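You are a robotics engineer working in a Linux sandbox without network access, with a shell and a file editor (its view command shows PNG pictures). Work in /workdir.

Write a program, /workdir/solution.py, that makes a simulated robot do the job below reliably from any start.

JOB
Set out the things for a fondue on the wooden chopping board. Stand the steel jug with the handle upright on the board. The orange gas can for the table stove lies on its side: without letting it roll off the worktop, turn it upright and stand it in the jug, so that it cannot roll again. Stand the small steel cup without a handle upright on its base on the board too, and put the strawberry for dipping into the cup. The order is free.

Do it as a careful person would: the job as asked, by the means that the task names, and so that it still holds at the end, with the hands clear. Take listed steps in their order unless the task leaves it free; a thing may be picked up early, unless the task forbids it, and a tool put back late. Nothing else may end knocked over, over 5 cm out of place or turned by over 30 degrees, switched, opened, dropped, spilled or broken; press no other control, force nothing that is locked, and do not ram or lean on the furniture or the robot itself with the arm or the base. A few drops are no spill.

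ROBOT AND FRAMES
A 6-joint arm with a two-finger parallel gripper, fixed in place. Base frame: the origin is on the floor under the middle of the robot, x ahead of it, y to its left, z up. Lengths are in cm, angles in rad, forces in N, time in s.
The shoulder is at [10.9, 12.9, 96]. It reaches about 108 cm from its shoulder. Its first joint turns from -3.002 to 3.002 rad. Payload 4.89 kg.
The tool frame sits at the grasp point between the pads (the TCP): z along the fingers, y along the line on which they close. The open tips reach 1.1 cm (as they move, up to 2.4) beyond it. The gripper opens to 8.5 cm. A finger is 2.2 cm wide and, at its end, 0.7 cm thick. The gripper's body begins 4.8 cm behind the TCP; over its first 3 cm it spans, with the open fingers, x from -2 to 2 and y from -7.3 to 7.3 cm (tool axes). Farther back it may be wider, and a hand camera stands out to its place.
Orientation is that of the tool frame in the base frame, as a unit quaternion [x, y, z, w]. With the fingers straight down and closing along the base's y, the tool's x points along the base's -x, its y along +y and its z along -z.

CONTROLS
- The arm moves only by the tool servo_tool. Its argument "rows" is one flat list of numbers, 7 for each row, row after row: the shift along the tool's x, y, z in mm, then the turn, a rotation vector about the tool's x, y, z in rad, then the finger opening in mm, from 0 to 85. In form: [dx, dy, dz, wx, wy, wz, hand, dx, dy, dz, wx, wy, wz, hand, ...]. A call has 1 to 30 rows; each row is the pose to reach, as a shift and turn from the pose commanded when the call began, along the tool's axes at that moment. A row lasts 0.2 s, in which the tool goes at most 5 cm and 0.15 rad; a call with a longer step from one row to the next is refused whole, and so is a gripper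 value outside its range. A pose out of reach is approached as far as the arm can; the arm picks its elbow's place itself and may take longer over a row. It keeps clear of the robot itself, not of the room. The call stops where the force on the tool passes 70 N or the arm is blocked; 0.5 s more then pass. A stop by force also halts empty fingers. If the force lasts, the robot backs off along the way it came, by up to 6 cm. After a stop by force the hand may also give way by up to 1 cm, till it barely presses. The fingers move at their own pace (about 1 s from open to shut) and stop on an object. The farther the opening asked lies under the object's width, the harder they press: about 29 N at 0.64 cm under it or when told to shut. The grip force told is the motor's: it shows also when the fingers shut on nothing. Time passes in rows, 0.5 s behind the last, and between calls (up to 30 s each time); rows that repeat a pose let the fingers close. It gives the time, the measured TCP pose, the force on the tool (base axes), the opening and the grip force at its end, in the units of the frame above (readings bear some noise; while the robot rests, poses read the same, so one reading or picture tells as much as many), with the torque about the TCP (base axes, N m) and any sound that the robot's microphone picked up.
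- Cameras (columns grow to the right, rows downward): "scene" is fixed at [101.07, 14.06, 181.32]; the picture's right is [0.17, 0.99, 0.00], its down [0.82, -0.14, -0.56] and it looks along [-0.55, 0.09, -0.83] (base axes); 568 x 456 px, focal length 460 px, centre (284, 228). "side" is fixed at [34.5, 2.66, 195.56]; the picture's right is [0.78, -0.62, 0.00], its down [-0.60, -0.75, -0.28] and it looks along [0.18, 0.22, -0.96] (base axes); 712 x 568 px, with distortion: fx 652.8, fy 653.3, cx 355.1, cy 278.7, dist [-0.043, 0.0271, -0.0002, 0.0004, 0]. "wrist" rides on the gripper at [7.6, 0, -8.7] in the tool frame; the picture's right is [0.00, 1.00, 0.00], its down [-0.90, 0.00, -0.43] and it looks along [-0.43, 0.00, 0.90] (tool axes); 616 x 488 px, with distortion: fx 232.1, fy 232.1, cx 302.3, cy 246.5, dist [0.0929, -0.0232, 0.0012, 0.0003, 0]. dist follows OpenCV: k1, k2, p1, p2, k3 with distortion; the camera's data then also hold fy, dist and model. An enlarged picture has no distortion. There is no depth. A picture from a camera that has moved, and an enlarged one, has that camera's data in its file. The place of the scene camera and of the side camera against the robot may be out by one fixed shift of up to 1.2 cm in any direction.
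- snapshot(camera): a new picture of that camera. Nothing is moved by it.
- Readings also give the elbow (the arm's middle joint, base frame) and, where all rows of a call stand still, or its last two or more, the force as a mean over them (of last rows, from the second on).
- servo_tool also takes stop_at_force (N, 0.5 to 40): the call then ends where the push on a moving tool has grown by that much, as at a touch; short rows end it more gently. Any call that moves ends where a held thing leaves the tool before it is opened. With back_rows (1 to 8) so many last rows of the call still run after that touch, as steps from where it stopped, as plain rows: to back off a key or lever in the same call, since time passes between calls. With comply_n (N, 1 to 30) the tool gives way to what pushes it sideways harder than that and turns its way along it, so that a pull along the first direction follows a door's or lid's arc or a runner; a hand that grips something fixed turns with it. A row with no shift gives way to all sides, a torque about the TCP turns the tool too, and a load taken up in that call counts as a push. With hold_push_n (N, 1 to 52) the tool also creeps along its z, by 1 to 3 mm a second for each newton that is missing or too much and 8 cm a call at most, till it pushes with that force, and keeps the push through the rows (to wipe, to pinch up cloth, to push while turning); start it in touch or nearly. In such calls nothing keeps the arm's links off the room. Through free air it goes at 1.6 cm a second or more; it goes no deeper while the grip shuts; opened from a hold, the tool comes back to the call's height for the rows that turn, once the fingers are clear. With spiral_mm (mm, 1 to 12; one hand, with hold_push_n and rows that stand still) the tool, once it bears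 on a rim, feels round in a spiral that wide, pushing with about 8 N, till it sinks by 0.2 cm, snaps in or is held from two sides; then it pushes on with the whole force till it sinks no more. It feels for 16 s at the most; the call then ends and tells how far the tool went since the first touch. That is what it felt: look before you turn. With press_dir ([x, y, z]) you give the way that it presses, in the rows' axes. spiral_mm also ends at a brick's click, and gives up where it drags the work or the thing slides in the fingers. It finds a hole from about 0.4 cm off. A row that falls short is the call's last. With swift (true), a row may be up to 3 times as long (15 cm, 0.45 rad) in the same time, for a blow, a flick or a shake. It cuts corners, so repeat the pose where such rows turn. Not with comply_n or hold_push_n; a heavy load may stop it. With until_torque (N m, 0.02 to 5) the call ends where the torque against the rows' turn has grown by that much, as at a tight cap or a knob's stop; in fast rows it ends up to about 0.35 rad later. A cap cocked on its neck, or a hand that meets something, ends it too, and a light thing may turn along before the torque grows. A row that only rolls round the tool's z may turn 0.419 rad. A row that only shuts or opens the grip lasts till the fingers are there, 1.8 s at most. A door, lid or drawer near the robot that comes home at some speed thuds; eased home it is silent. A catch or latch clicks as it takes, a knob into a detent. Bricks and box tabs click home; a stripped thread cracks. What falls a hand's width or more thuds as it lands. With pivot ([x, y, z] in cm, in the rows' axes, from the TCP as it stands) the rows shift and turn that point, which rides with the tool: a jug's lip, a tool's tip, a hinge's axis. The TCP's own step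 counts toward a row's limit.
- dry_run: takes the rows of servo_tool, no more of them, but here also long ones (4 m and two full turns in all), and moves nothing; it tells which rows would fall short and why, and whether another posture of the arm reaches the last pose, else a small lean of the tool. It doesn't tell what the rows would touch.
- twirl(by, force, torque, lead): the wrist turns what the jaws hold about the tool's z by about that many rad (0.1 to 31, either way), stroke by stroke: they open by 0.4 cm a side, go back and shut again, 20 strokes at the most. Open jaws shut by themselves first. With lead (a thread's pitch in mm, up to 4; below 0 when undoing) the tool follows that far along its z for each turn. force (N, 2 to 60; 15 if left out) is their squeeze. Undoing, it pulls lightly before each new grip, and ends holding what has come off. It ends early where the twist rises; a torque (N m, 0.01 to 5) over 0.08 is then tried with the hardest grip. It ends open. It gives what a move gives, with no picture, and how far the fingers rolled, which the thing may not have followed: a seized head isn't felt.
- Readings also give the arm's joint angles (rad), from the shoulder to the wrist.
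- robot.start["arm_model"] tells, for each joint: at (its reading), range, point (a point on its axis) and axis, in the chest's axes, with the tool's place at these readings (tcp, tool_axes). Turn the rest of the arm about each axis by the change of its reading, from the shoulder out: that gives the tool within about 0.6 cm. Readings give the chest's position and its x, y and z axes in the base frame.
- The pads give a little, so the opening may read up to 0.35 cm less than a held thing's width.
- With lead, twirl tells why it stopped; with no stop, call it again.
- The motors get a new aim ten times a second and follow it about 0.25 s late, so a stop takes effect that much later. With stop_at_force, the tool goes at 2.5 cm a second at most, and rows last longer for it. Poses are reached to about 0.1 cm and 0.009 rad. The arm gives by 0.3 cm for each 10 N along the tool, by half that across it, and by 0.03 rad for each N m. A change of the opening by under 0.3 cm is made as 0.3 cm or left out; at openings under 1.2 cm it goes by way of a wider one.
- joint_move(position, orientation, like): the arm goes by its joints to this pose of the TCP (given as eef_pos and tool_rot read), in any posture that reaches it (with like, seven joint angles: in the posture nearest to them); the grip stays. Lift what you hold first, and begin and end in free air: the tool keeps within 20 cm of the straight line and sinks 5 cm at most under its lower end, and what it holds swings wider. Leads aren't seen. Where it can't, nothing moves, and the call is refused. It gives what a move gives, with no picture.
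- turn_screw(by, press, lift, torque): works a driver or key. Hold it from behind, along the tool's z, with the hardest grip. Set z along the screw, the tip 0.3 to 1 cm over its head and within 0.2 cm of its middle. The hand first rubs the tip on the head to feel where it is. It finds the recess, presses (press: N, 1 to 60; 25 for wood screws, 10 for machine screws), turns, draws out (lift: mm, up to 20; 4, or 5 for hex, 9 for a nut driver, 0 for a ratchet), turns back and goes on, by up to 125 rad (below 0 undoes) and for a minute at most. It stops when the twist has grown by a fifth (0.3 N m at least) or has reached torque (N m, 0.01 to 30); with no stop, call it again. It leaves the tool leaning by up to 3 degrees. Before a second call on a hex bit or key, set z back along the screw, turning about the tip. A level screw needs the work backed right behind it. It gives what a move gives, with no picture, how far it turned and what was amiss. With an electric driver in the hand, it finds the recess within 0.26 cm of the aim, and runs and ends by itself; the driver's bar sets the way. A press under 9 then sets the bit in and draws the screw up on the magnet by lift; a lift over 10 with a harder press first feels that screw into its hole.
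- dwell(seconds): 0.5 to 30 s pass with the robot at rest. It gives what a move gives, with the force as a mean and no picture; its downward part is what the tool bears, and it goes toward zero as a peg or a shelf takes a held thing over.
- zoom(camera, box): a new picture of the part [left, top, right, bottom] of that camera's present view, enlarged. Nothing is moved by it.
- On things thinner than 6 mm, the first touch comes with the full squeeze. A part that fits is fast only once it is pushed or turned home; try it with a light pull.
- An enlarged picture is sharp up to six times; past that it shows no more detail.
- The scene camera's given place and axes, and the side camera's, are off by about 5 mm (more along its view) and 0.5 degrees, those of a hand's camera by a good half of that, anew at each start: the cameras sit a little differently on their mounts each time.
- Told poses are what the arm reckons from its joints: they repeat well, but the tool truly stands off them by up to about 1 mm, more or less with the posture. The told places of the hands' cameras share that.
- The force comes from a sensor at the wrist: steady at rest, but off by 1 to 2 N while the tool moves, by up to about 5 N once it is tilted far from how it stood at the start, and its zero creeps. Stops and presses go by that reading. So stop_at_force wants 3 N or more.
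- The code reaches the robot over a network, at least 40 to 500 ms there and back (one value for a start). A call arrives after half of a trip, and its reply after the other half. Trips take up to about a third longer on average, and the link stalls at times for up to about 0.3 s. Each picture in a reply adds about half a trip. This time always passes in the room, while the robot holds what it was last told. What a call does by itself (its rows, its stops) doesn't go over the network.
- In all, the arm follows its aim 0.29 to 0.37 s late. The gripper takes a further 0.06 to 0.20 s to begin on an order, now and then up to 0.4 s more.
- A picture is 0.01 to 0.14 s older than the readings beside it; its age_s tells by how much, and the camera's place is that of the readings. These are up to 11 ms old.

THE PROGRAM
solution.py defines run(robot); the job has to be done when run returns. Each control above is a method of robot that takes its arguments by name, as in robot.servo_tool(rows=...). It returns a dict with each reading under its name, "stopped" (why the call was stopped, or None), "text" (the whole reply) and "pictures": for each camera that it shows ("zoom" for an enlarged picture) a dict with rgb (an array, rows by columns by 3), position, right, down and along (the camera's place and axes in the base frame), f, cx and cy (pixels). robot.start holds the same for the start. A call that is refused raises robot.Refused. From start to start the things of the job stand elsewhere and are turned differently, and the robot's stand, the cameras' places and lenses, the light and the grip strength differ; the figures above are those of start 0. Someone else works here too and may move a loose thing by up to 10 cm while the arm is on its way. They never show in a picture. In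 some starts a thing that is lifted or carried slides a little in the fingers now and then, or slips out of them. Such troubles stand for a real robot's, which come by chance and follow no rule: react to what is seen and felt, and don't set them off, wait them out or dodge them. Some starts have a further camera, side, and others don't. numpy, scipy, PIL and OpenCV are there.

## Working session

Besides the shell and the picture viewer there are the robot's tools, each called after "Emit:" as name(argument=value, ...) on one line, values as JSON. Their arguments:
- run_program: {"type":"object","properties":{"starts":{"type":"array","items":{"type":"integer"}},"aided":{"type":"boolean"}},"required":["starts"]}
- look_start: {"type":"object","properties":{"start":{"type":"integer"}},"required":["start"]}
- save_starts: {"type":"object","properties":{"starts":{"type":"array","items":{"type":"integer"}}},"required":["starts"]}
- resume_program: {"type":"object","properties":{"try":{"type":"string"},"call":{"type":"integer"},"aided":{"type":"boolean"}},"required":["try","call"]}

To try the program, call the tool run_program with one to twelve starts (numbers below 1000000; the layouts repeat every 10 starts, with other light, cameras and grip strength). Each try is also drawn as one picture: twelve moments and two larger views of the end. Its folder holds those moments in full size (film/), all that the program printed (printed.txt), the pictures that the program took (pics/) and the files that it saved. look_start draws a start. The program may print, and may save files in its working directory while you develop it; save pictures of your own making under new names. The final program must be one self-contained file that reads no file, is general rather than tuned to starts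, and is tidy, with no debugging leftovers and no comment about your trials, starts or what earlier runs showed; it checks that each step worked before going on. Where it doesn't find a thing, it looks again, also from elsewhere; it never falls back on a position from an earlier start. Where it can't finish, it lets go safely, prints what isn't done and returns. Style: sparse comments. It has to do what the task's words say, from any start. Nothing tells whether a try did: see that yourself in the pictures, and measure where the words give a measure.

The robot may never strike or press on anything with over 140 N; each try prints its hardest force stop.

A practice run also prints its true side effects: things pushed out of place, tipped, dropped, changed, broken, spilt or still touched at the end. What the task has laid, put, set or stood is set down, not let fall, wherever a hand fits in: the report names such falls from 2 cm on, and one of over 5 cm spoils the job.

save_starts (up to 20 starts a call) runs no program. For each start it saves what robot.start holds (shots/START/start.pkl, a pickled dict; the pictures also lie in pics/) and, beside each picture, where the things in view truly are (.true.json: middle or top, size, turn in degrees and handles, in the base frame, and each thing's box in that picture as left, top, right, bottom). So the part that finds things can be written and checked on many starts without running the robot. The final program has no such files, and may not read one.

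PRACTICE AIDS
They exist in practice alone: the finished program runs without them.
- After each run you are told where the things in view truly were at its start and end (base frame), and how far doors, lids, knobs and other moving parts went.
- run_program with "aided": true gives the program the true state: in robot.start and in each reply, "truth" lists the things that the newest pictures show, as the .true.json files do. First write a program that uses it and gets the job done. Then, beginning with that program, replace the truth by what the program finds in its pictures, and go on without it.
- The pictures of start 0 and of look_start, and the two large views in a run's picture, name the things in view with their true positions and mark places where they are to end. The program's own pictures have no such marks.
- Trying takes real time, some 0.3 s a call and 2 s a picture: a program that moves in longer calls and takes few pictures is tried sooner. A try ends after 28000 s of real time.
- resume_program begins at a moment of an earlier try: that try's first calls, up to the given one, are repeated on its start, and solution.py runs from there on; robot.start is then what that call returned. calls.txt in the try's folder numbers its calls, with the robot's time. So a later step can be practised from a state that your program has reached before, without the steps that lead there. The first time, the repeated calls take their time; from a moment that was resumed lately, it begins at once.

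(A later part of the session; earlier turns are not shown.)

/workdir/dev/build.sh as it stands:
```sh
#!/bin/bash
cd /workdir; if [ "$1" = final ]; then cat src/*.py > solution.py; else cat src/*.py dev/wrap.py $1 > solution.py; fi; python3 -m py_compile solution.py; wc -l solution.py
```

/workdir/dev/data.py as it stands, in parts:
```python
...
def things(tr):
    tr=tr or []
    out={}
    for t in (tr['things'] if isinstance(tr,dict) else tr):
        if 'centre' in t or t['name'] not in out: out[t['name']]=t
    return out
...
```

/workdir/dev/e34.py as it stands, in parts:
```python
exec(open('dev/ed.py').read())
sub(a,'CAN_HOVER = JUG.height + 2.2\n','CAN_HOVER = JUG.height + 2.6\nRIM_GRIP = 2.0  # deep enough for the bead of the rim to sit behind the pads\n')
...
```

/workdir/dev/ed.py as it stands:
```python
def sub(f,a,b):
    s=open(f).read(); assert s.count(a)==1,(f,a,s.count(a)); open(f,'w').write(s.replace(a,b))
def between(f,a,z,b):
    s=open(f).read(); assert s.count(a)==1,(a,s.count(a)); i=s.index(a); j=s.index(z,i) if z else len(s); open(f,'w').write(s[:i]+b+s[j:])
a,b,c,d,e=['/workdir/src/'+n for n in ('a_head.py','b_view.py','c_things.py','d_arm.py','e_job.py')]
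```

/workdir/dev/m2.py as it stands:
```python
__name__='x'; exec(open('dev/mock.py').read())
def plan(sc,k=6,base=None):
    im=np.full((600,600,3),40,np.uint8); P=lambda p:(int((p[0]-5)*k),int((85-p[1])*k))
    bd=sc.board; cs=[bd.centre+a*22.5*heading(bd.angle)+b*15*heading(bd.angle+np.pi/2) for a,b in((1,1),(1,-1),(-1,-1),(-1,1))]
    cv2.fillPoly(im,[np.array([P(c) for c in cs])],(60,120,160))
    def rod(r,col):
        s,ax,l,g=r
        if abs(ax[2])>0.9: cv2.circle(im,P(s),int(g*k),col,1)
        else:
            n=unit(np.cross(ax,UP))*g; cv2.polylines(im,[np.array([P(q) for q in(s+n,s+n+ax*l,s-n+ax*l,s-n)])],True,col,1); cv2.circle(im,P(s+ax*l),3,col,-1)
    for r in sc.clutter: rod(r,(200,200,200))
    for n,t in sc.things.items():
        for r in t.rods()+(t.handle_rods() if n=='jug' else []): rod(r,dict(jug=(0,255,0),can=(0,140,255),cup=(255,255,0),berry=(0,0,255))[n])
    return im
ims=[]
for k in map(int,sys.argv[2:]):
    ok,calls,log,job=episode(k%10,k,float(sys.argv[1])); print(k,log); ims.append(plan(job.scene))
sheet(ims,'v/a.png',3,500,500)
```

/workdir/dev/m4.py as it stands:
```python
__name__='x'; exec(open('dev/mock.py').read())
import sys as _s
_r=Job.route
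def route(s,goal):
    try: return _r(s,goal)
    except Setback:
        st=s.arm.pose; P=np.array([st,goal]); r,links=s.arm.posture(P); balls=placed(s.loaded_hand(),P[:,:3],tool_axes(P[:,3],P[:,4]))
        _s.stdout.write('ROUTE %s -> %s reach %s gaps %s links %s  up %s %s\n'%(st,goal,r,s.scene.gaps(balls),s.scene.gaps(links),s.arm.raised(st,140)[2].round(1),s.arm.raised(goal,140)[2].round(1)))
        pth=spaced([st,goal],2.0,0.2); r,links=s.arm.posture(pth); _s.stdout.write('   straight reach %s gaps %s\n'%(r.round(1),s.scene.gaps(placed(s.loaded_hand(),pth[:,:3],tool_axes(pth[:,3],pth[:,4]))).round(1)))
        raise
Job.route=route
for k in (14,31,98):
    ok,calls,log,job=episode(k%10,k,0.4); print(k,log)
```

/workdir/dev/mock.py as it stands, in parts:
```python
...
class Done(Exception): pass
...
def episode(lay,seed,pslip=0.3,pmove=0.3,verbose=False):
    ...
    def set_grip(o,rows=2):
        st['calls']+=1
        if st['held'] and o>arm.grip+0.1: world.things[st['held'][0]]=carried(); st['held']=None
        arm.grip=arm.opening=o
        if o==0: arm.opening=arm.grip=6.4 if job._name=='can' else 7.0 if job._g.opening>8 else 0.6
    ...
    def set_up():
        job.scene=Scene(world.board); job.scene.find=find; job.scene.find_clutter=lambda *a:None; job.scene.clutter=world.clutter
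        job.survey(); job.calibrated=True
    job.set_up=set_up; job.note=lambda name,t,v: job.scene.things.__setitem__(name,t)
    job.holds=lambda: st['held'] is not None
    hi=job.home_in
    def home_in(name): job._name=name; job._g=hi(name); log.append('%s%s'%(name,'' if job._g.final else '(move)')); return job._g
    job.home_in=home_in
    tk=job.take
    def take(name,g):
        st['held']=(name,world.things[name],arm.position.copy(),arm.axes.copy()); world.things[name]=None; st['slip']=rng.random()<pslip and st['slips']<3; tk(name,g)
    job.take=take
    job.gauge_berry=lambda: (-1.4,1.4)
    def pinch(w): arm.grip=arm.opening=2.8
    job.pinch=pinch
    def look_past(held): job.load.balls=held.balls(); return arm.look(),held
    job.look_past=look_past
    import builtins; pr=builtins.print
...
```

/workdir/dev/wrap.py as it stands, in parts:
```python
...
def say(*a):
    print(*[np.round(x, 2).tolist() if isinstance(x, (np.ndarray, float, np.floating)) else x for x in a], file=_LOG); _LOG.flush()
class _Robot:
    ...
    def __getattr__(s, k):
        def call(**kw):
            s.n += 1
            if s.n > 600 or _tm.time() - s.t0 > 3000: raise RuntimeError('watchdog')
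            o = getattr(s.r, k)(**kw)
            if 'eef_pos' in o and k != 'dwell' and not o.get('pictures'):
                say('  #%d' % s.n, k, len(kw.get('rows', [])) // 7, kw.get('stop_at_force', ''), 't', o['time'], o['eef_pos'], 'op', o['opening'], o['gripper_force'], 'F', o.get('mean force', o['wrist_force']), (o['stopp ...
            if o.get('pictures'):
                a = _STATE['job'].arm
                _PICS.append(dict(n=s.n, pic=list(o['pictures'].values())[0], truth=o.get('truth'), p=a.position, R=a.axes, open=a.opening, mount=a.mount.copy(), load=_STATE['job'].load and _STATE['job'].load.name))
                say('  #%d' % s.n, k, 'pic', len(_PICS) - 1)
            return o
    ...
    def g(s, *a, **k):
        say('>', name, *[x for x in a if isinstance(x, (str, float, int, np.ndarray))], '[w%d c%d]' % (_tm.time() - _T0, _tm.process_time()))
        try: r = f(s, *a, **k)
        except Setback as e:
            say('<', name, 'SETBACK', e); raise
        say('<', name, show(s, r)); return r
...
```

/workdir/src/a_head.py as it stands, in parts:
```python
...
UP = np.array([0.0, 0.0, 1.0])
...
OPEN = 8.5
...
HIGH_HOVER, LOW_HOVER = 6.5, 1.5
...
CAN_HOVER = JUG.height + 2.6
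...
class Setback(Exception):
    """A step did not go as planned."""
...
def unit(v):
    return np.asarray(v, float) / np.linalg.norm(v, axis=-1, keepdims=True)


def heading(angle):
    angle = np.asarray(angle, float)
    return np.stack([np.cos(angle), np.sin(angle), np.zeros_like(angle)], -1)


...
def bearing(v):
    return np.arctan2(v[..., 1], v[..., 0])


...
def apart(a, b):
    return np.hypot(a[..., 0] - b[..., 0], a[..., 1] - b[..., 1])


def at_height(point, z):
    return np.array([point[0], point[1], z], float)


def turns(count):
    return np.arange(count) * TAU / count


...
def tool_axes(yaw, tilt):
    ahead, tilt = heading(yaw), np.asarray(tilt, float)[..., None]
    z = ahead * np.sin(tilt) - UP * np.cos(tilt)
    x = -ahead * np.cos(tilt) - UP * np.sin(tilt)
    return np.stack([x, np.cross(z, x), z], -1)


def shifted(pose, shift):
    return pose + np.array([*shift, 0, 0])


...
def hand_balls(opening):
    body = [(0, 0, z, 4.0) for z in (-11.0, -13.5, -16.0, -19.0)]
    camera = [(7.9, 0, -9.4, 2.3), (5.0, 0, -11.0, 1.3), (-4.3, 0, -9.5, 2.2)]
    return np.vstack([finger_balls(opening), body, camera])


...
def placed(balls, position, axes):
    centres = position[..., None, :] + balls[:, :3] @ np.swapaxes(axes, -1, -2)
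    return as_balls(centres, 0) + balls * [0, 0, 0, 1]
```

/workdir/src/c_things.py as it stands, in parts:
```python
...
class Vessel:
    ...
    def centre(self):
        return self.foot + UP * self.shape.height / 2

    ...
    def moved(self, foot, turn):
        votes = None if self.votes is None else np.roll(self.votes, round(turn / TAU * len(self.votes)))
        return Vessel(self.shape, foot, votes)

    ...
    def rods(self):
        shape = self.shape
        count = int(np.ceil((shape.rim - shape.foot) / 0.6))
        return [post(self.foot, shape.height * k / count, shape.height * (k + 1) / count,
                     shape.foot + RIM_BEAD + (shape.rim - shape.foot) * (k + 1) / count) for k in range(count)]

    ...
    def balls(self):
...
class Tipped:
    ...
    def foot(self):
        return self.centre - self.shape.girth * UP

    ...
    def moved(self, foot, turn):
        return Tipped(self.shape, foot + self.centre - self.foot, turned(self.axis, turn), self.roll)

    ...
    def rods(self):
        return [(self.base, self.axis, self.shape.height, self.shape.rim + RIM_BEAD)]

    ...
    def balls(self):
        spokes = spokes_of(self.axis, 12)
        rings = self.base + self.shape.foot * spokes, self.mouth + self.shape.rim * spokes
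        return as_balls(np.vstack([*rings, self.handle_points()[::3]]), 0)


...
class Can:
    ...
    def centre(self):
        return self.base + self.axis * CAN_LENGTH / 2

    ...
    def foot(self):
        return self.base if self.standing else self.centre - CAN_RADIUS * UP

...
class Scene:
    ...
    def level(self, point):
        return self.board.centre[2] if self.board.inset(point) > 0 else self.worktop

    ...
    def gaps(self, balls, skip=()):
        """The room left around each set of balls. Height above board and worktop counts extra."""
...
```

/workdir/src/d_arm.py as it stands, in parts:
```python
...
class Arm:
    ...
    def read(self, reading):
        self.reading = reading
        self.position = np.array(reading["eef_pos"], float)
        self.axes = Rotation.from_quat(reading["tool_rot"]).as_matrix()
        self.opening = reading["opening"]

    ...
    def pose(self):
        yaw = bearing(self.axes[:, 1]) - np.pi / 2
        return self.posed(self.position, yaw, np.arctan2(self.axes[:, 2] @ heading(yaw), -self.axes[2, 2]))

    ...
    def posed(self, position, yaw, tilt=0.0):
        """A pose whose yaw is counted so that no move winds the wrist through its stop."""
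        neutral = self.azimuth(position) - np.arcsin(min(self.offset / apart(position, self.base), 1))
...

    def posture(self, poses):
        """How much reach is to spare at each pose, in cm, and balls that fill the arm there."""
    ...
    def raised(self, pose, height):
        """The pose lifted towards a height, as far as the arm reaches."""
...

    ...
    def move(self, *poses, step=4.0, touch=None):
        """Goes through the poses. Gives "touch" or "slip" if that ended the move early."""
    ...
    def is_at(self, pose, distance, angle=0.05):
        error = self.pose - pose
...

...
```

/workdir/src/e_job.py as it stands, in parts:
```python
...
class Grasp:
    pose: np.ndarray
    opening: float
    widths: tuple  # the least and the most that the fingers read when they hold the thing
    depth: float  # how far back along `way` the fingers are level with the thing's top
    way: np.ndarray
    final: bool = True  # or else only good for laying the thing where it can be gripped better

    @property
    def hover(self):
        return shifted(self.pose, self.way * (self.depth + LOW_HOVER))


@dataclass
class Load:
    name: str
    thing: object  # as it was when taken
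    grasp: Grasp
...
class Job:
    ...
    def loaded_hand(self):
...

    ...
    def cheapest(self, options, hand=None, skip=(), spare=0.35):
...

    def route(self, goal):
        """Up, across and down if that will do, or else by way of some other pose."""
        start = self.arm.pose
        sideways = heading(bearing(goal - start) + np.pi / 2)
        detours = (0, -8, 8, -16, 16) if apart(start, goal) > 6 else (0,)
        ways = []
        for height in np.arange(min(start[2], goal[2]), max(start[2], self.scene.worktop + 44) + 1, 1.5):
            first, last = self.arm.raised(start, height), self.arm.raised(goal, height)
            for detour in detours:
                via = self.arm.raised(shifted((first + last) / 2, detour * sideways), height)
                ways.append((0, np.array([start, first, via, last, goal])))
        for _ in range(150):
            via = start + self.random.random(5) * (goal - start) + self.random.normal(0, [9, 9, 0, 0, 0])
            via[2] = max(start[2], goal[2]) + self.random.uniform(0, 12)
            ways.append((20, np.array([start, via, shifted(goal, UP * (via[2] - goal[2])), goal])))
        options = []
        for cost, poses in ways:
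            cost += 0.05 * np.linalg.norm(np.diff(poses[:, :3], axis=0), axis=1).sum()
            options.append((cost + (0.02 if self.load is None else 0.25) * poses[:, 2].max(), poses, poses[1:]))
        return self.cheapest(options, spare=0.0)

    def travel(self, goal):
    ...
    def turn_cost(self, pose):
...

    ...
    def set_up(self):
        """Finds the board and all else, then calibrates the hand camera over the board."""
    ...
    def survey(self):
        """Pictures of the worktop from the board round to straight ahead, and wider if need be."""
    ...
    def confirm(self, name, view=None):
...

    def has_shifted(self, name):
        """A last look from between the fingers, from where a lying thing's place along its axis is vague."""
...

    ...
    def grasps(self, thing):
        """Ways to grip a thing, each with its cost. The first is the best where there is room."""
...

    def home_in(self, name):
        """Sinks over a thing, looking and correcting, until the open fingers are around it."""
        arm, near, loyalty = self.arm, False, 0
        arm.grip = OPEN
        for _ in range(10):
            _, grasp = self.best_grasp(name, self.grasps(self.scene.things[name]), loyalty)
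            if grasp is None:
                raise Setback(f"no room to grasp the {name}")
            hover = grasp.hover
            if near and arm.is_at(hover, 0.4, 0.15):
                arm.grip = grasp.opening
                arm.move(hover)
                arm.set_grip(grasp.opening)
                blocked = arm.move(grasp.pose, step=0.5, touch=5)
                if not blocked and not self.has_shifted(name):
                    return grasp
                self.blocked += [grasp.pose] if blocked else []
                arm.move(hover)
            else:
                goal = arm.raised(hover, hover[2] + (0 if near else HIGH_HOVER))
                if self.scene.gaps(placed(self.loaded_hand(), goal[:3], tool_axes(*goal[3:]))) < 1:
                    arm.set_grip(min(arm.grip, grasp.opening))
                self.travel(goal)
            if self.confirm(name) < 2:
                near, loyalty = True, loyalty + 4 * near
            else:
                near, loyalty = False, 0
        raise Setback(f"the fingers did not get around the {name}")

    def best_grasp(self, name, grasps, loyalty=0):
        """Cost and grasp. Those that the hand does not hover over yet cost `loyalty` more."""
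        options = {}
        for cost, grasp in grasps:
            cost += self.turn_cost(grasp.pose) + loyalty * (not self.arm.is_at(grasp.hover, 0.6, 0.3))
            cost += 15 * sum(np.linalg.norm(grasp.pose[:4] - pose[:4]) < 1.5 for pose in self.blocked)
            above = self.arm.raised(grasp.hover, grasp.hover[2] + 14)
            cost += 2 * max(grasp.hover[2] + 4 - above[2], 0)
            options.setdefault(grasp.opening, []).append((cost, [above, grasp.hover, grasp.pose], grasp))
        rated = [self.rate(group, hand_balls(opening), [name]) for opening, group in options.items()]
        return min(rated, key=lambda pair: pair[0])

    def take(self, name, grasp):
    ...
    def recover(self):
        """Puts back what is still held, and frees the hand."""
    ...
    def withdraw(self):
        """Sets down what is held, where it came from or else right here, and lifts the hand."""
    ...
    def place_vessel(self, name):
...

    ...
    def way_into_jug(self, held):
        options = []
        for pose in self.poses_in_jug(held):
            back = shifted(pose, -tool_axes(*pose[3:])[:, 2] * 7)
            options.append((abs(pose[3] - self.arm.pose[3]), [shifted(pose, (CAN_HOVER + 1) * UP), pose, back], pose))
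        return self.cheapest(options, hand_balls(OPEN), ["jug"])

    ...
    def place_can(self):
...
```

```bash
cd /workdir; cat > /tmp/e1.py <<'E'
exec(open('dev/ed.py').read())
sub(e,'self.random.normal(0, [9, 9, 0, 0, 0])','self.random.normal(0, [9, 9, 0, 0, 0.2])')
sub(e,'''    final: bool = True  # or else only good for laying the thing where it can be gripped better

    @property
    def hover(self):
        return shifted(self.pose, self.way * (self.depth + LOW_HOVER))
''','''    final: bool = True  # or else only good for laying the thing where it can be gripped better
    push: np.ndarray = None  # if given, the fingers do not close but shove the thing this far

    @property
    def hover(self):
        return shifted(self.pose, self.way * (self.depth + LOW_HOVER))

    @property
    def path(self):
        return [self.hover, self.pose] + ([] if self.push is None else [shifted(self.pose, self.push)])
''')
sub(e,'(cost, [above, grasp.hover, grasp.pose], grasp)','(cost, [above, *grasp.path], grasp)')
sub(e,'return min(rated, key=lambda pair: pair[0])\n','return min(rated, key=lambda pair: pair[0], default=(np.inf, None))\n')
between(e,'    def home_in(self, name):','    def best_grasp(','''    def shoves(self, name):
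        """Pushes along its axis that take a lying thing to where it can be gripped."""
        scene, thing = self.scene, self.scene.things[name]
        if not (isinstance(thing, Tipped) or isinstance(thing, Can) and not thing.standing):
            return
        for sign, distance in product((1, -1), (3, 5.5, 8)):
            way = sign * heading(bearing(thing.axis))
            there = thing.moved(thing.foot + distance * way, 0)
            scene.things[name] = None
            free = scene.gaps(there.balls() + [0, 0, 1, 0]) > 0.3 and scene.level(there.foot) == scene.level(thing.foot)
            scene.things[name] = there
            cost = self.best_grasp(name, self.grasps(there))[0] if free else np.inf
            scene.things[name] = thing
            _, _, length, radius = thing.rods()[-1]
            point = thing.centre - (length / 2 + 2) * way + (thing.centre[2] - thing.foot[2] - 1.6) * UP
            for yaw in (bearing(way), bearing(-way)) if cost < np.inf else ():
                yield cost + distance, Grasp(self.arm.posed(point, yaw), 2.5, None, 4.2, UP, push=(distance + 0.9) * way)

    def shove(self, name, grasp):
        arm, thing = self.arm, self.scene.things[name]
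        arm.move(grasp.path[-1], step=0.3, touch=10)
        self.scene.things[name] = thing.moved(thing.foot + at_height(arm.position - grasp.pose[:3], 0), 0)
        back = shifted(arm.pose, -unit(grasp.push))
        arm.move(back, arm.raised(back, grasp.hover[2] + HIGH_HOVER), step=1.0)

    def home_in(self, name):
        """Sinks over a thing, looking and correcting, until the open fingers are around it."""
        arm, near, loyalty = self.arm, False, 0
        arm.grip = OPEN
        for _ in range(12):
            grasp = (self.best_grasp(name, self.grasps(self.scene.things[name]), loyalty)[1]
                     or self.best_grasp(name, self.shoves(name), loyalty)[1])
            if grasp is None:
                raise Setback(f"no room to grasp the {name}")
            hover = grasp.hover
            if near and arm.is_at(hover, 0.4, 0.15):
                arm.grip = grasp.opening
                arm.move(hover)
                arm.set_grip(grasp.opening)
                blocked = arm.move(grasp.pose, step=0.5, touch=5)
                if blocked or self.has_shifted(name):
                    self.blocked += [grasp.pose] if blocked else []
                    arm.move(hover)
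                elif grasp.push is None:
                    return grasp
                else:
                    self.shove(name, grasp)
            else:
                goal = arm.raised(hover, hover[2] + (0 if near else HIGH_HOVER))
                if self.scene.gaps(placed(self.loaded_hand(), goal[:3], tool_axes(*goal[3:]))) < 1:
                    arm.set_grip(min(arm.grip, grasp.opening))
                self.travel(goal)
            if self.confirm(name) < 2:
                near, loyalty = True, loyalty + 4 * near
            else:
                near, loyalty = False, 0
        raise Setback(f"the fingers did not get around the {name}")

''')
sub(e,'''            _, _, length, radius = thing.rods()[-1]
            point = thing.centre - (length / 2 + 2) * way + (thing.centre[2] - thing.foot[2] - 1.6) * UP
''','''            point = thing.centre - (thing.centre - thing.base) @ thing.axis * way - 2 * way
            point[2] += thing.centre[2] - thing.foot[2] - 1.6
''')
sub('dev/mock.py',"    tk=job.take\n","""    sh=job.shove
    def shove(name,g):
        sh(name,g); t=world.things[name]; world.things[name]=t.moved(t.foot+g.push-0.9*unit(g.push),0); log.append('shove %s %s@'%(name,g.push.round(1)))
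    job.shove=shove
    tk=job.take
""")
E
python3 /tmp/e1.py; export OMP_NUM_THREADS=1 OPENBLAS_NUM_THREADS=1; python3 dev/m2.py 0.4 88 81 67 50 77 35 14 31 98 | sed 's/@place_[a-z]*\/home_in\/home_in//g'
```

```text
88 ['jug', 'no room to grasp the can', 'no room to grasp the can', 'cup', 'berry', 'no room to grasp the can', 'no room to grasp the can', 'no room to grasp the can', 'no room to grasp the can', 'no room to grasp the can', 'no room to grasp the can']
81 ['jug', 'slip jug -> [57. 24. 97.]', 'jug', 'slip jug -> [52. 24. 97.]', 'cup', 'berry', 'slip berry -> [81.  9. 92.]', 'berry', 'jug', 'shove can [-3.   2.4 -0. ]@', 'can(move)', 'can']
67 ['jug', 'can(move)', 'slip can -> [47. 59. 94.]', 'shove can [ 3.1 -2.4  0. ]@', 'can', 'cup', 'berry']
50 ['jug', 'slip jug -> [73. 38. 95.]', 'jug', 'slip jug -> [68. 39. 95.]', 'cup', 'slip cup -> [63. 14. 94.]', 'cup', 'berry', 'no room to grasp the jug', 'no room to grasp the jug', 'no room to grasp the jug', 'no room to grasp the jug', 'no room to grasp the jug', 'no room to grasp the jug']
77 ['jug', 'slip jug -> [59. 35. 97.]', 'shove jug [-3.8 -0.7 -0. ]@', 'jug', 'slip jug -> [54. 39. 97.]', 'cup', 'berry', 'jug', 'can']
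35 ['jug', 'can', 'slip can -> [43. 33. 96.]', 'can(move)', 'cup', 'slip cup -> [45. 40. 96.]', 'no room to grasp the cup', 'can(move)', 'can', 'no room to grasp the cup', 'no room to grasp the cup', 'no room to grasp the cup', 'no room to grasp the cup', 'no room to grasp the cup', 'no room to grasp the cup']
14 ['jug', 'slip jug -> [76. 20. 95.]', 'jug', 'can', 'slip can -> [55. 51. 94.]', 'can', 'cup', 'slip cup -> [65.  7. 94.]', 'cup', 'berry']
31 ['jug', 'can', 'cup', 'berry']
98 ['jug', 'slip jug -> [43. 37. 97.]', 'jug', 'can', 'no clear way for the hand@place_can/travel', 'can', 'no clear way for the hand@place_can/travel', 'cup', 'slip cup -> [74. 19. 94.]', 'cup', 'berry', 'can']
```

```bash
cd /workdir; cat > dev/m5.py <<'E'
__name__='x'; exec(open('dev/mock.py').read())
for k,name in ((88,'can'),(35,'cup')):
    ok,calls,log,job=episode(k%10,k,0.4); scene=job.scene; thing=scene.things[name]; print(thing)
    for sign,distance in product((1,-1),(0,3,5.5,8)):
        way=sign*heading(bearing(thing.axis)); there=thing.moved(thing.foot+distance*way,0)
        scene.things[name]=None; g=scene.gaps(there.balls()+[0,0,1,0]); g2=scene.gaps(there.balls()+[0,0,0.3,0]); scene.things[name]=there
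        cost=job.best_grasp(name,job.grasps(there))[0]; scene.things[name]=thing
        point=thing.centre-(thing.centre-thing.base)@thing.axis*way-2*way; point[2]+=thing.centre[2]-thing.foot[2]-1.6
        out=[]
        for yaw in (bearing(way),bearing(-way)):
            P=np.array([job.arm.posed(point,yaw),job.arm.posed(point+(distance+0.9)*way,yaw)]); out.append((job.arm.posture(P)[0],scene.gaps(placed(hand_balls(2.5),P[:,:3],tool_axes(P[:,3],P[:,4])),[name])))
        print(sign,distance,round(g,2),round(g2,2),cost,out)
E
python3 dev/m5.py
```

```text
Can(base=array([32.48, 63.51, 93.65]), axis=array([ 0.74, -0.67,  0.  ]))
1 0 -0.25 0.15 inf [(array([18.14, 18.45]), array([0.8 , 0.27])), (array([18.14, 18.45]), array([0.8 , 0.27]))]
1 3 -0.25 0.15 11.33119843568705 [(array([18.14, 19.38]), array([ 0.8 , -1.31])), (array([18.14, 19.38]), array([ 0.8 , -1.31]))]
1 5.5 -0.04 0.24 22.175434870246384 [(array([18.14, 20.  ]), array([ 0.8 , -1.31])), (array([18.14, 20.  ]), array([ 0.8 , -1.31]))]
1 8 0.08 0.27 62.52631823902846 [(array([18.14, 20.  ]), array([ 0.8 , -1.31])), (array([18.14, 20.  ]), array([ 0.8 , -1.31]))]
-1 0 -0.25 0.15 inf [(array([18.74, 18.95]), array([1.43, 1.49])), (array([18.74, 18.95]), array([2.42, 2.87]))]
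-1 3 -0.25 0.15 94.88217281952605 [(array([18.74, 19.7 ]), array([1.43, 1.89])), (array([18.74, 19.7 ]), array([2.42, 1.89]))]
-1 5.5 -0.25 0.16 73.09293172398272 [(array([18.74, 20.  ]), array([1.43, 0.23])), (array([18.74, 20.  ]), array([2.42, 0.23]))]
-1 8 -0.23 0.17 67.43454821413283 [(array([18.74, 20.  ]), array([ 1.43, -1.17])), (array([18.74, 20.  ]), array([ 2.42, -1.17]))]
Tipped(shape=Shape(rim=3.47, foot=2.8, height=7.8), centre=array([44.67, 39.65, 96.12]), axis=array([-0.48, -0.87,  0.1 ]), roll=None)
1 0 1.76 0.64 inf [(array([1.54, 1.68]), array([2.52, 1.76])), (array([15.47, 14.95]), array([2.52, 1.76]))]
1 3 1.76 0.64 3.4007278762218913 [(array([1.54, 2.17]), array([ 2.52, -0.34])), (array([15.47, 13.25]), array([ 2.52, -0.34]))]
1 5.5 1.76 0.64 0.5685677429059329 [(array([1.54, 2.62]), array([ 2.52, -0.92])), (array([15.47, 11.88]), array([ 2.52, -0.92]))]
1 8 1.76 0.64 1.4490838694581305 [(array([1.54, 3.11]), array([ 2.52, -0.65])), (array([15.47, 10.56]), array([ 2.52, -0.65]))]
-1 0 1.76 0.64 inf [(array([9.11, 9.55]), array([ 0.55, -0.05])), (array([3.74, 3.53]), array([ 0.55, -0.05]))]
-1 3 1.88 0.76 45.683886900781744 [(array([ 9.11, 11.08]), array([ 0.55, -0.91])), (array([3.74, 2.91]), array([ 0.55, -0.91]))]
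-1 5.5 1.88 0.76 41.55952144661176 [(array([ 9.11, 12.42]), array([ 0.55, -0.67])), (array([3.74, 2.44]), array([ 0.55, -0.67]))]
-1 8 1.88 0.76 33.65041963435327 [(array([ 9.11, 13.81]), array([0.55, 0.24])), (array([3.74, 2.  ]), array([0.55, 0.24]))]
```

```bash
cd /workdir; cat > /tmp/e1.py <<'E'
exec(open('dev/ed.py').read())
between(e,'    def shoves(self, name):','    def shove(self','''    def shoves(self, name):
        """Pushes along its axis that take a lying thing to where it can be gripped."""
        scene, thing = self.scene, self.scene.things[name]
        if not (isinstance(thing, Tipped) or isinstance(thing, Can) and not thing.standing):
            return
        half, girth = np.linalg.norm(thing.centre - thing.base), thing.centre[2] - thing.foot[2]
        for sign, distance in product((1, -1), (3, 5.5, 8)):
            way = sign * heading(bearing(thing.axis))
            there = thing.moved(thing.foot + distance * way, 0)
            scene.things[name] = None
            free = scene.gaps(there.balls() + [0, 0, 0.5, 0]) > -0.2
            scene.things[name] = there
            cost = self.best_grasp(name, self.grasps(there))[0] if free else np.inf
            scene.things[name] = thing
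            if cost == np.inf or scene.level(there.foot) != scene.level(thing.foot):
                continue
            for turn, behind in zip(turns(4), (2, 4, 2, 4)):
                pose = self.arm.posed(thing.centre - (half + behind) * way + (girth - 1.6) * UP, bearing(way) + turn)
                yield cost + distance + 5 * behind, Grasp(pose, 2.5, None, 4.2, UP, push=(distance + 0.9) * way)

''')
E
python3 /tmp/e1.py; export OMP_NUM_THREADS=1 OPENBLAS_NUM_THREADS=1; python3 dev/m2.py 0.4 88 81 67 50 77 35 | sed 's/@place_[a-z]*\/home_in\/home_in//g'; sed -i 's/for k in (14,31,98)/for k in (98,)/' dev/m4.py; python3 dev/m4.py
```

```text
88 ['jug', 'shove can [ 2.9 -2.6  0. ]@', 'can', 'cup', 'berry']
81 ['jug', 'slip jug -> [57. 24. 97.]', 'jug', 'slip jug -> [52. 24. 97.]', 'cup', 'berry', 'slip berry -> [81.  9. 92.]', 'berry', 'jug', 'shove can [ 3.  -2.4  0. ]@', 'can']
67 ['jug', 'can(move)', 'slip can -> [47. 59. 94.]', 'shove can [ 3.1 -2.4  0. ]@', 'can', 'cup', 'berry']
50 ['jug', 'slip jug -> [73. 38. 95.]', 'jug', 'slip jug -> [68. 39. 95.]', 'cup', 'slip cup -> [63. 14. 94.]', 'cup', 'berry', 'no room to grasp the jug', 'no room to grasp the jug', 'no room to grasp the jug', 'no room to grasp the jug', 'no room to grasp the jug', 'no room to grasp the jug']
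77 ['jug', 'slip jug -> [59. 35. 97.]', 'shove jug [-3.8 -0.7 -0. ]@', 'jug', 'slip jug -> [54. 39. 97.]', 'cup', 'berry', 'jug', 'can']
35 ['jug', 'can', 'slip can -> [43. 33. 96.]', 'can(move)', 'cup', 'slip cup -> [45. 40. 96.]', 'no room to grasp the cup', 'can(move)', 'can', 'shove cup [-1.9 -3.4  0. ]@', 'cup', 'berry', 'slip berry -> [54. 13. 92.]', 'berry']
ROUTE [ 35.45  50.18 121.66  -1.04   1.12] -> [ 31.2   39.6  121.66   2.1    1.12] reach [1.33 1.73] gaps [4.58 3.  ] links [23.3  23.09]  up 126.5 140.0
   straight reach [-0.5 -1.8 -2.5 -2.3 -1.2  1.3  3.6  0.9 -0.9 -1.   0.4  2.2  1.5  0.5  0.7  1.7] gaps [4.  3.7 3.3 3.1 3.  3.  3.  3.  3.  3.  3.  3.  3.  3.  3.  3. ]
ROUTE [ 35.44  50.17 121.66  -1.04   1.12] -> [ 31.19  39.59 121.66   2.1    1.12] reach [1.33 1.73] gaps [4.58 3.  ] links [23.3  23.09]  up 126.5 140.0
   straight reach [-0.5 -1.8 -2.5 -2.3 -1.2  1.3  3.6  0.9 -0.9 -1.   0.4  2.2  1.5  0.5  0.7  1.7] gaps [4.  3.7 3.3 3.1 3.  3.  3.  3.  3.  3.  3.  3.  3.  3.  3.  3. ]
98 ['jug', 'slip jug -> [43. 37. 97.]', 'jug', 'can', 'no clear way for the hand@place_can/travel', 'can', 'no clear way for the hand@place_can/travel', 'cup', 'slip cup -> [74. 19. 94.]', 'cup', 'berry', 'can']
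```

```bash
cd /workdir; cat > /tmp/e1.py <<'E'
exec(open('dev/ed.py').read())
sub(e,'''            options.append((abs(pose[3] - self.arm.pose[3]), [shifted(pose, (CAN_HOVER + 1) * UP), pose, back], pose))
''','''            turn = abs(pose[3] - self.arm.pose[3])
            options.append((turn + 3 * turn ** 2, [shifted(pose, (CAN_HOVER + 1) * UP), pose, back], pose))
''')
E
python3 /tmp/e1.py; export OMP_NUM_THREADS=1 OPENBLAS_NUM_THREADS=1; python3 dev/m4.py;  timeout 500 python3 dev/mock.py 100 200 0.4
```

```text
98 ['jug', 'slip jug -> [43. 37. 97.]', 'jug', 'can', 'cup', 'berry', 'slip berry -> [55. -7. 92.]', 'berry']
106 False 188 9s jug; can(move) x2; can x3; slip can -> [45. 32. 96.]; cup; berry; slip berry -> [53. 43. 94.]; no room to grasp the berry@place_berry/home_in/home_in x7; slip can -> [37. 30. 96.]
114 True 101 10s jug; shove can [ 2.7 -2.8  0. ]@; can x2; slip can -> [51. 54. 94.]; cup x2; slip cup -> [67.  4. 94.]; berry
139 True 128 7s jug x3; slip jug -> [84. 18. 95.]; shove jug [-3.7  5.2 -0. ]@; slip jug -> [83. 22. 95.]; cup; berry; jug(move) x2; slip jug -> [81. 33. 95.]; can
158 True 120 11s jug; can x3; slip can -> [39. 56. 94.]; slip can -> [39. 57. 94.]; cup x2; slip cup -> [60. 26. 94.]; berry; shove can [ 3.  -2.5  0. ]@
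195 False 138 3s jug; slip jug -> [67. 36. 95.]; no room to grasp the jug@place_vessel/home_in/home_in x7; cup; berry x2; slip berry -> [62. -4. 92.]
199 False 118 2s jug; slip jug -> [87. 20. 95.]; no room to grasp the jug@place_vessel/home_in/home_in x7; cup; berry
ok 97 of 100
```

```bash
cd /workdir; ls dev; grep -l getcwd dev/*.py; for f in dev/x[0-9]*.py; do echo "== $f"; head -30 $f; done | head -120; grep -v "fit " runs/025_start33/log.txt | grep -v "^  #" | grep -v "^< travel None\|^> sight\|^> holds\|135.\|< holds" | cut -c1-200 | sed -n 12,80p
```

```text
base.py
build.sh
data.py
e1.py
e2.py
e3.py
e30.py
e31.py
e32.py
e33.py
e34.py
e4.py
ed.py
h1.py
h10.py
h11.py
h12.py
h2.py
h3.py
h3b.py
h4.py
h5.py
h6.py
h7.py
h8.py
h9.py
m2.pkl
m2.py
m3.pkl
m3.py
m4.py
m5.py
mkscenes.py
mock.py
mount.pkl
rect.py
scenes.pkl
sheet.py
show.sh
t1.py
t10.py
t11.py
t12.py
t13.py
t14.py
t15.py
t16.py
t17.py
t18.py
t2.py
t3.py
t4.py
t5.py
t6.py
t7.py
t8.py
wrap.py
x1.py
x2.py
x20.py
x3.py
xr.py
== dev/x1.py
def _co(self):
    self.set_up()
    a=self.arm; b=self.scene.board; yaw=a.azimuth(b.centre)
    for dy,tl in ((1.5,0.),(-1.5,0.),(0,0.45),(1.5,-0.6),(-1.5,-.6)):
        z=tool_axes(yaw+dy,tl)[:,2]
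        try: self.travel(a.posed(b.centre+4*heading(yaw)-26*z,yaw+dy,tl)); a.look()
        except Setback: pass
Job.carry_out=_co
== dev/x2.py
def run(robot):
    a=Arm(robot); out=[]
    for r,z in ((38,107),(50,107),(50,121)):
      for tl in (0.9,1.1,1.25):
        for rel in np.radians(np.arange(-150,151,15)):
            az=0.8; goal=a.posed(at_height(a.base+r*heading(az),z),az+rel,tl)
            mid=goal.copy(); mid[4]=0; mid[2]=125
            P=np.vstack([mid]+[mid+(goal-mid)*k for k in (.33,.67,1)])
            turned=Rotation.from_matrix(a.axes.T@tool_axes(P[:,3],P[:,4])).as_rotvec()
            rows=np.column_stack([(P[:,:3]-a.position)@a.axes*10,turned,[85]*len(P)])
            try: o=robot.dry_run(rows=rows.ravel().tolist()); t=o['text']
            except robot.Refused as e: o={}; t='REF '+str(e)
            out.append((r,z,tl,rel,goal,t,{k:v for k,v in o.items() if k!='text'}))
    _pk.dump(out,open('dry.pkl','wb'))
== dev/x20.py

DEPTH=2.0
def _vg(self, vessel):
    top = at_height(vessel.foot, vessel.top)
    for side in turns(24):
        off_balance = abs(wrap(side - vessel.handle - np.pi))
        for quarter, tilt in product((-np.pi / 2, np.pi / 2), (0.0,)):
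            pose = self.arm.posed(top + (vessel.shape.rim - 0.07) * heading(side) - DEPTH * UP, side + quarter, tilt)
            yield 8 + 1.5 * off_balance + 6 * tilt, Grasp(pose, 3.2, 0.6, DEPTH+2.7, UP)
Job.vessel_grasps=_vg
def _travel(self, goal):
    for _ in range(4):
        slipped = self.arm.move(*self.route(goal), step=4.0 if self.load is None else 1.0)
        if self.load is not None:
            self.check_hold()
        if not slipped:
            return
Job.travel=_travel
def _co(self):
    self.set_up()
    try: self.place_vessel('jug')
    except Setback as e:
        print('setback',e, self.arm.reading['text'][:400])
        self.arm.look(); self.robot.snapshot(camera='scene')
        self.robot.dwell(seconds=2)
        self.arm.look(); self.robot.snapshot(camera='scene')
Job.carry_out=_co
== dev/x3.py
def run(robot):
    a=Arm(robot); out=[]
    for z in (98,112,128):
      for az in np.radians(np.arange(-60,111,15)):
            P=np.array([a.posed(at_height(a.base+60*heading(az*k),z+10*(1-k)),az*k) for k in (0,.33,.67,1)]+[a.posed(at_height(a.base+r*heading(az),z),az) for r in np.arange(56,22,-1.5)])
            turned=Rotation.from_matrix(a.axes.T@tool_axes(P[:,3],P[:,4])).as_rotvec()
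            rows=np.column_stack([(P[:,:3]-a.position)@a.axes*10,turned,[85]*len(P)])
            try: o=robot.dry_run(rows=rows.ravel().tolist()); t=o['text']
            except robot.Refused as e: o={}; t='REF '+str(e)
            out.append((z,az,P,t))
    _pk.dump(out,open('dry.pkl','wb'))
> take_stock [w43 c4]
< take_stock ({'jug': V([75.56 31.62 90.52] h216), 'can': Can(base=array([44.9 , 52.68, 93.62]), axis=array([ 0.7 , -0.71,  0.01])), 'cup': V([83.38 20.26 90.47] hNone), 'berry': Berry(centre=array([5
> home_in jug [w46 c7]
> travel [79.53, 33.91, 111.51, 2.09, 0.0] [w46 c7]
< sight (0.19146434917762434, V([75.39 31.67 90.46] h216))
> travel [79.36, 33.96, 106.66, 2.09, 0.0] [w55 c7]
< sight (0.036395328277766655, V([75.37 31.65 90.49] h216))
< sight (0.07446100983015233, V([75.38 31.58 90.51] h216))
< home_in Grasp(pose=array([ 79.34,  33.94, 100.49,   2.09,   0.  ]), opening=3.2, widths=(0.15, 1.7), depth=4.7, way=array([0., 0., 1.]), final=True)
> take jug [w69 c7]
< take None
> set_on_board [w75 c7]
> travel [36.94, 44.75, 105.39, 2.09, 0.0] [w76 c8]
> lower [36.94, 44.75, 102.89, 2.09, -0.0] 2.8 [w92 c8]
< lower None
> let_go [0.0, 0.0, 1.0] [w98 c8]
< let_go None
< sight (0.9158411717243017, V([33.59 43.06 92.88] h216))
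< set_on_board None
> home_in can [w107 c8]
> travel [54.71, 42.69, 107.21, -0.79, -0.54] [w107 c8]
< sight (0.03375400072862142, Can(base=array([44.86, 52.63, 93.66]), axis=array([ 0.7 , -0.71, -0.  ])))
> travel [54.72, 42.69, 100.65, -0.79, -0.55] [w119 c9]
< sight (0.03937379547512864, Can(base=array([44.9 , 52.64, 93.66]), axis=array([ 0.7 , -0.71, -0.  ])))
< sight (0.10252884245086506, Can(base=array([44.88, 52.66, 93.8 ]), axis=array([ 0.7 , -0.71, -0.  ])))
< home_in Grasp(pose=array([54.76, 42.7 , 93.65, -0.79, -0.55]), opening=8.5, widths=(5.85, 6.95), depth=5.5, way=array([0., 0., 1.]), final=True)
> take can [w137 c9]
< take SETBACK the can is not in the fingers
> recover [w142 c9]
< recover None
> travel [25.92, 45.87, 134.91, 1.16, 0.0] [w146 c9]
> travel [44.87, 31.47, 134.91, 0.68, 0.0] [w154 c10]
> travel [55.01, 9.94, 134.91, 0.2, 0.0] [w160 c10]
> travel [74.61, 13.92, 134.91, 0.2, 0.25] [w165 c10]
> travel [60.41, 44.06, 134.91, 0.68, 0.25] [w169 c10]
> travel [33.88, 64.22, 134.91, 1.16, 0.25] [w175 c10]
> take_stock [w180 c10]
< take_stock ({'jug': V([33.72 43.05 92.97] h216), 'can': Can(base=array([45.47, 53.06, 93.68]), axis=array([ 0.69, -0.73,  0.01])), 'cup': V([83.36 20.26 90.45] hNone), 'berry': Berry(centre=array([5
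> home_in can [w182 c13]
> travel [55.07, 42.87, 107.26, -0.82, -0.54] [w183 c13]
< sight (0.12020807869621276, Can(base=array([45.48, 53.08, 93.63]), axis=array([ 0.69, -0.73, -0.  ])))
> travel [55.12, 42.92, 100.62, -0.81, -0.55] [w195 c13]
< sight (0.04242588640175882, Can(base=array([45.5 , 53.05, 93.67]), axis=array([ 0.69, -0.73, -0.  ])))
< sight (0.08973251647343265, Can(base=array([45.5 , 53.04, 93.79]), axis=array([ 0.69, -0.73, -0.  ])))
< home_in Grasp(pose=array([55.14, 42.9 , 93.65, -0.81, -0.55]), opening=8.5, widths=(5.85, 6.95), depth=5.5, way=array([0., 0., 1.]), final=True)
> take can [w214 c14]
< take None
> seek_jug [w217 c14]
> travel [40.37, 33.77, 121.96, 1.28, 1.02] [w217 c14]
heard: thud
stopped in row 12: the held thing left the tool; the commanded pose is now the measured one
< travel SETBACK the can is not in the fingers
< seek_jug SETBACK the can is not in the fingers
> recover [w226 c14]
< recover None
> travel [32.35, 37.73, 134.91, 0.96, 0.0] [w228 c14]
> travel [46.8, 21.28, 134.91, 0.48, 0.0] [w235 c14]
> travel [52.01, 0.01, 134.91, 0.0, 0.0] [w239 c14]
> travel [72.01, 0.01, 134.91, -0.0, 0.25] [w243 c14]
> travel [64.53, 30.52, 134.91, 0.48, 0.25] [w247 c14]
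> travel [43.8, 54.12, 134.91, 0.96, 0.25] [w252 c14]
> take_stock [w256 c14]
< take_stock ({'jug': V([33.7  43.03 92.93] h216), 'can': Can(base=array([50.4 , 48.29, 93.65]), axis=array([ 0.65, -0.76,  0.01])), 'cup': V([83.4  20.28 90.43] hNone), 'berry': Berry(centre=array([5
> home_in cup [w260 c19]
> travel [83.4, 20.28, 107.33, 0.26, 0.0] [w261 c19]
< sight (0.1031396036568678, V([83.32 20.35 90.46] hNone))
> travel [83.32, 20.35, 100.86, 0.26, 0.0] [w275 c20]
< sight (0.08693429602039861, V([83.4  20.36 90.5 ] hNone))
< sight (0.08170390544119428, V([83.43 20.3  90.54] hNone))
```

```bash
cd /workdir; for s in 33 34 42 43 44 45 46 47 48 49; do echo == $s; grep -v "fit " runs/025_start$s/log.txt | grep -B1 -A5 "^> take can" | grep "#" | cut -c1-170; done; grep -v "fit " runs/025_start33/log.txt | grep -A22 "^> take can" | grep "#\|thud\|stopped" | cut -c1-200
```

```text
== 33
  #45 servo_tool 2  t 81.9 [54.79, 42.71, 93.65] op 6.31 39.0 F [-0.3, -0.86, 1.68]  
  #46 servo_tool 7  t 84.3 [54.85, 42.67, 99.45] op 0.0 24.6 F [-1.2, -1.8, 14.6] stopped in row 7: the held thing left th 
  #70 servo_tool 2  t 123.8 [55.13, 42.89, 93.73] op 6.31 38.5 F [-0.42, -0.43, 2.83]  
  #71 servo_tool 7  t 126.0 [55.08, 42.93, 98.68] op 6.31 38.7 F [0.0, -1.0, -3.0]  
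  #146 servo_tool 2  t 239.9 [59.51, 37.55, 94.24] op 6.36 38.4 F [0.05, -0.82, 1.68]  
  #147 servo_tool 7  t 242.1 [60.71, 38.51, 99.16] op 6.36 39.0 F [-0.7, -0.7, -2.4]  
  #172 servo_tool 2  t 287.1 [69.63, 43.9, 93.64] op 6.31 38.7 F [-0.21, -0.46, 1.67]  
  #173 servo_tool 8  t 289.4 [68.42, 42.97, 98.64] op 6.31 40.3 F [-0.2, -0.2, -1.8]  
== 34
  #50 servo_tool 2  t 90.2 [56.82, 50.28, 94.19] op 6.32 39.5 F [-0.26, -0.37, 0.4]  
  #51 servo_tool 8  t 92.7 [55.01, 48.47, 99.15] op 6.32 40.2 F [-0.1, -0.4, -3.4]  
  #551 servo_tool 2  t 899.0 [47.76, 31.14, 96.19] op 6.28 40.4 F [-0.08, 1.81, 0.65]  
  #552 servo_tool 7  t 901.2 [47.72, 31.15, 101.21] op 6.28 40.2 F [-0.5, 1.8, -1.9]  
== 42
  #45 servo_tool 2  t 81.3 [52.99, 61.78, 93.68] op 6.32 36.6 F [0.58, -0.67, 0.56]  
  #46 servo_tool 8  t 83.8 [51.24, 59.97, 98.66] op 6.32 36.6 F [0.6, -0.6, -3.5]  
== 43
  #46 servo_tool 2  t 94.5 [54.72, 42.61, 94.31] op 6.36 42.3 F [-0.15, 0.39, 0.31]  
  #47 servo_tool 7  t 96.9 [55.82, 43.68, 99.25] op 6.36 42.6 F [-0.3, 0.0, -4.1]  
== 44
  #47 servo_tool 2  t 99.9 [56.38, 51.2, 93.71] op 6.31 24.4 F [0.14, -0.91, 2.22]  
  #48 servo_tool 8  t 102.7 [54.59, 49.44, 98.69] op 6.31 24.4 F [0.4, -0.7, -1.4]  
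== 45
  #46 servo_tool 2  t 87.2 [52.96, 52.17, 93.65] op 6.32 33.4 F [2.31, 1.55, 1.62]  
  #47 servo_tool 8  t 89.7 [51.23, 50.45, 98.59] op 6.32 34.1 F [2.4, 1.5, -2.7]  
== 46
  #44 servo_tool 2  t 83.3 [70.73, 50.81, 93.65] op 6.36 34.7 F [-0.39, -0.03, 0.63]  
  #45 servo_tool 8  t 85.8 [69.73, 49.72, 98.57] op 6.36 34.5 F [-0.7, 0.0, -3.3]  
== 47
  #46 servo_tool 2  t 78.7 [53.38, 52.81, 93.65] op 6.37 30.0 F [-0.6, -2.71, 0.96]  
  #47 servo_tool 8  t 80.9 [52.33, 51.76, 98.63] op 6.37 30.4 F [-0.7, -2.9, -2.9]  
== 48
  #44 servo_tool 2  t 87.6 [44.98, 51.21, 93.65] op 6.36 22.5 F [-1.37, 0.36, 0.64]  
  #45 servo_tool 8  t 90.0 [43.24, 49.44, 98.62] op 6.36 22.8 F [-1.1, -0.4, -2.7]  
== 49
  #48 servo_tool 2  t 85.5 [64.93, 57.24, 93.76] op 6.35 43.4 F [-0.72, -1.33, -0.24]  
  #49 servo_tool 8  t 87.9 [63.13, 55.49, 98.73] op 6.35 43.0 F [-1.7, -1.1, -4.0]  
  #46 servo_tool 7  t 84.3 [54.85, 42.67, 99.45] op 0.0 24.6 F [-1.2, -1.8, 14.6] stopped in row 7: the held thing left th 
  #47 servo_tool 25 8 t 85.6 [54.8, 42.71, 100.64] op 0.0 27.8 F [0.2, -1.1, 1.1] stopped in row 4: the held thing left th 
  #48 servo_tool 19  t 90.3 [25.88, 45.86, 134.9] op 8.52 0.0 F [0.3, -0.6, -0.2]  
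  #49 snapshot pic 15
  #50 servo_tool 7  t 92.5 [44.88, 31.33, 134.98] op 8.52 0.1 F [-0.1, -0.3, 0.1]  
  #51 servo_tool 2  t 93.7 [44.89, 31.52, 134.88] op 8.52 0.0 F [-0.1, -0.5, 0.1]  
  #52 snapshot pic 16
  #53 servo_tool 7  t 95.9 [55.03, 9.94, 134.92] op 8.52 0.2 F [-0.5, -0.1, 0.1]  
  #71 servo_tool 7  t 126.0 [55.08, 42.93, 98.68] op 6.31 38.7 F [0.0, -1.0, -3.0]  
  #72 servo_tool 25  t 129.2 [55.08, 42.86, 116.48] op 0.65 1.0 F [-0.4, -1.1, 0.7] stopped in row 12: the held thing left t SOUND [0.0, 0.0, 1.0]]
heard: thud
stopped in row 12: the held thing left the tool; the commanded pose is now the measured one
  #73 servo_tool 2 8 t 130.4 [55.07, 42.87, 116.5] op 0.0 32.3 F [-0.2, -0.9, 0.8]  
  #74 servo_tool 17  t 134.6 [32.32, 37.86, 134.95] op 8.47 0.1 F [0.2, -0.7, -0.9]  
  #147 servo_tool 7  t 242.1 [60.71, 38.51, 99.16] op 6.36 39.0 F [-0.7, -0.7, -2.4]  
  #148 servo_tool 25  t 243.7 [60.65, 38.54, 105.36] op 2.88 0.6 F [-0.2, -0.5, 0.7] stopped in row 5: the held thing left th SOUND  [0.0, 0.0, 1.0]]
heard: thud
stopped in row 5: the held thing left the tool; the commanded pose is now the measured one
  #149 servo_tool 20 8 t 248.5 [60.69, 38.54, 114.38] op 0.0 31.6 F [-0.6, -0.7, 0.8]  
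  #150 servo_tool 19  t 253.1 [29.36, 41.86, 134.96] op 8.47 0.0 F [0.2, -0.8, -0.3]  
  #173 servo_tool 8  t 289.4 [68.42, 42.97, 98.64] op 6.31 40.3 F [-0.2, -0.2, -1.8]  
  #174 servo_tool 25  t 295.5 [41.18, 52.52, 118.52] op 6.31 39.3 F [-0.3, -0.7, -5.7]  
  #175 servo_tool 5  t 297.3 [36.68, 53.99, 121.94] op 6.31 39.8 F [-0.1, -1.1, -6.2]  
  #176 snapshot pic 59
  #177 servo_tool 11  t 300.5 [32.79, 44.78, 122.0] op 6.31 39.6 F [-0.3, -0.6, -5.0]  
```

```bash
cd /workdir; cat > dev/x9.py <<'E'

_carry = Job.carry_out
def _topple(self, name, sign):
    arm = self.arm
    grasp = self.home_in(name); arm.set_grip(0); self.take(name, grasp)
    opts = []
    for dx, dy, turn in product((-12, -6, 0, 6), (-12, -6, 0), turns(8)):
        p = arm.posed(arm.position + [dx, dy, -4.5 if name == 'jug' else -5], arm.pose[3] + turn, 1.0 * sign)
        opts.append((0.1 * np.hypot(dx, dy) + self.turn_cost(p), [shifted(p, 10 * UP), p], p))
    p = self.cheapest(opts); self.travel(p)
    arm.set_grip(grasp.opening); self.load = None
    arm.move(shifted(arm.pose, -arm.axes[:, 2] * 7), step=1.0)
    self.recover(); self.survey()
def _co(self):
    self.set_up()
    B = {2: (28.2, 38.4), 3: (31.1, 35.9), 4: (33.0, 36.4), 5: (32.4, 37.3), 6: (44.9, 37.1), 7: (40.9, 36.5), 8: (30.0, 33.0), 9: (40.8, 34.7)}
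    lay = [k for k, v in B.items() if apart(np.array(v), self.scene.board.centre) < 0.5]
    lay = lay[0] if lay else 0
    say('SCENARIO', lay)
    try:
        if lay in (2, 6):
            g, sh, n = self.grasps, self.shoves, [0]
            self.place_vessel('jug')
            def grasps(t): return g(t) if n[0] or not isinstance(t, Can) or t is not self.scene.things['can'] or _STATE.get('in') else iter(())
            def shoves(name):
                _STATE['in'] = 1; r = list(sh(name)); _STATE['in'] = 0
                return [(c, x) for c, x in r if (abs(np.sin(x.pose[3] - bearing(x.push))) > 0.5) == (lay == 6)]
            def shove(name, grasp): n[0] += 1; say('SHOVE', grasp); Job.shove(self, name, grasp)
            self.grasps, self.shoves, self.shove = grasps, shoves, shove
        elif lay in (3, 7, 9): _topple(self, 'jug', 1 if lay != 7 else -1)
        elif lay in (4, 8):
            self.place_vessel('jug'); self.place_can(); self.redo.add('can')
        elif lay == 5: _topple(self, 'cup', 1)
    except Setback as e:
        print('scenario setback', e); self.withdraw(); self.survey()
    _carry(self)
Job.carry_out = _co
E
sed -i 's/s.n > 600 or _tm.time() - s.t0 > 3000/s.n > 400 or _tm.time() - s.t0 > 1900/' dev/wrap.py; dev/build.sh dev/x9.py
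```

```text
1801 solution.py
```

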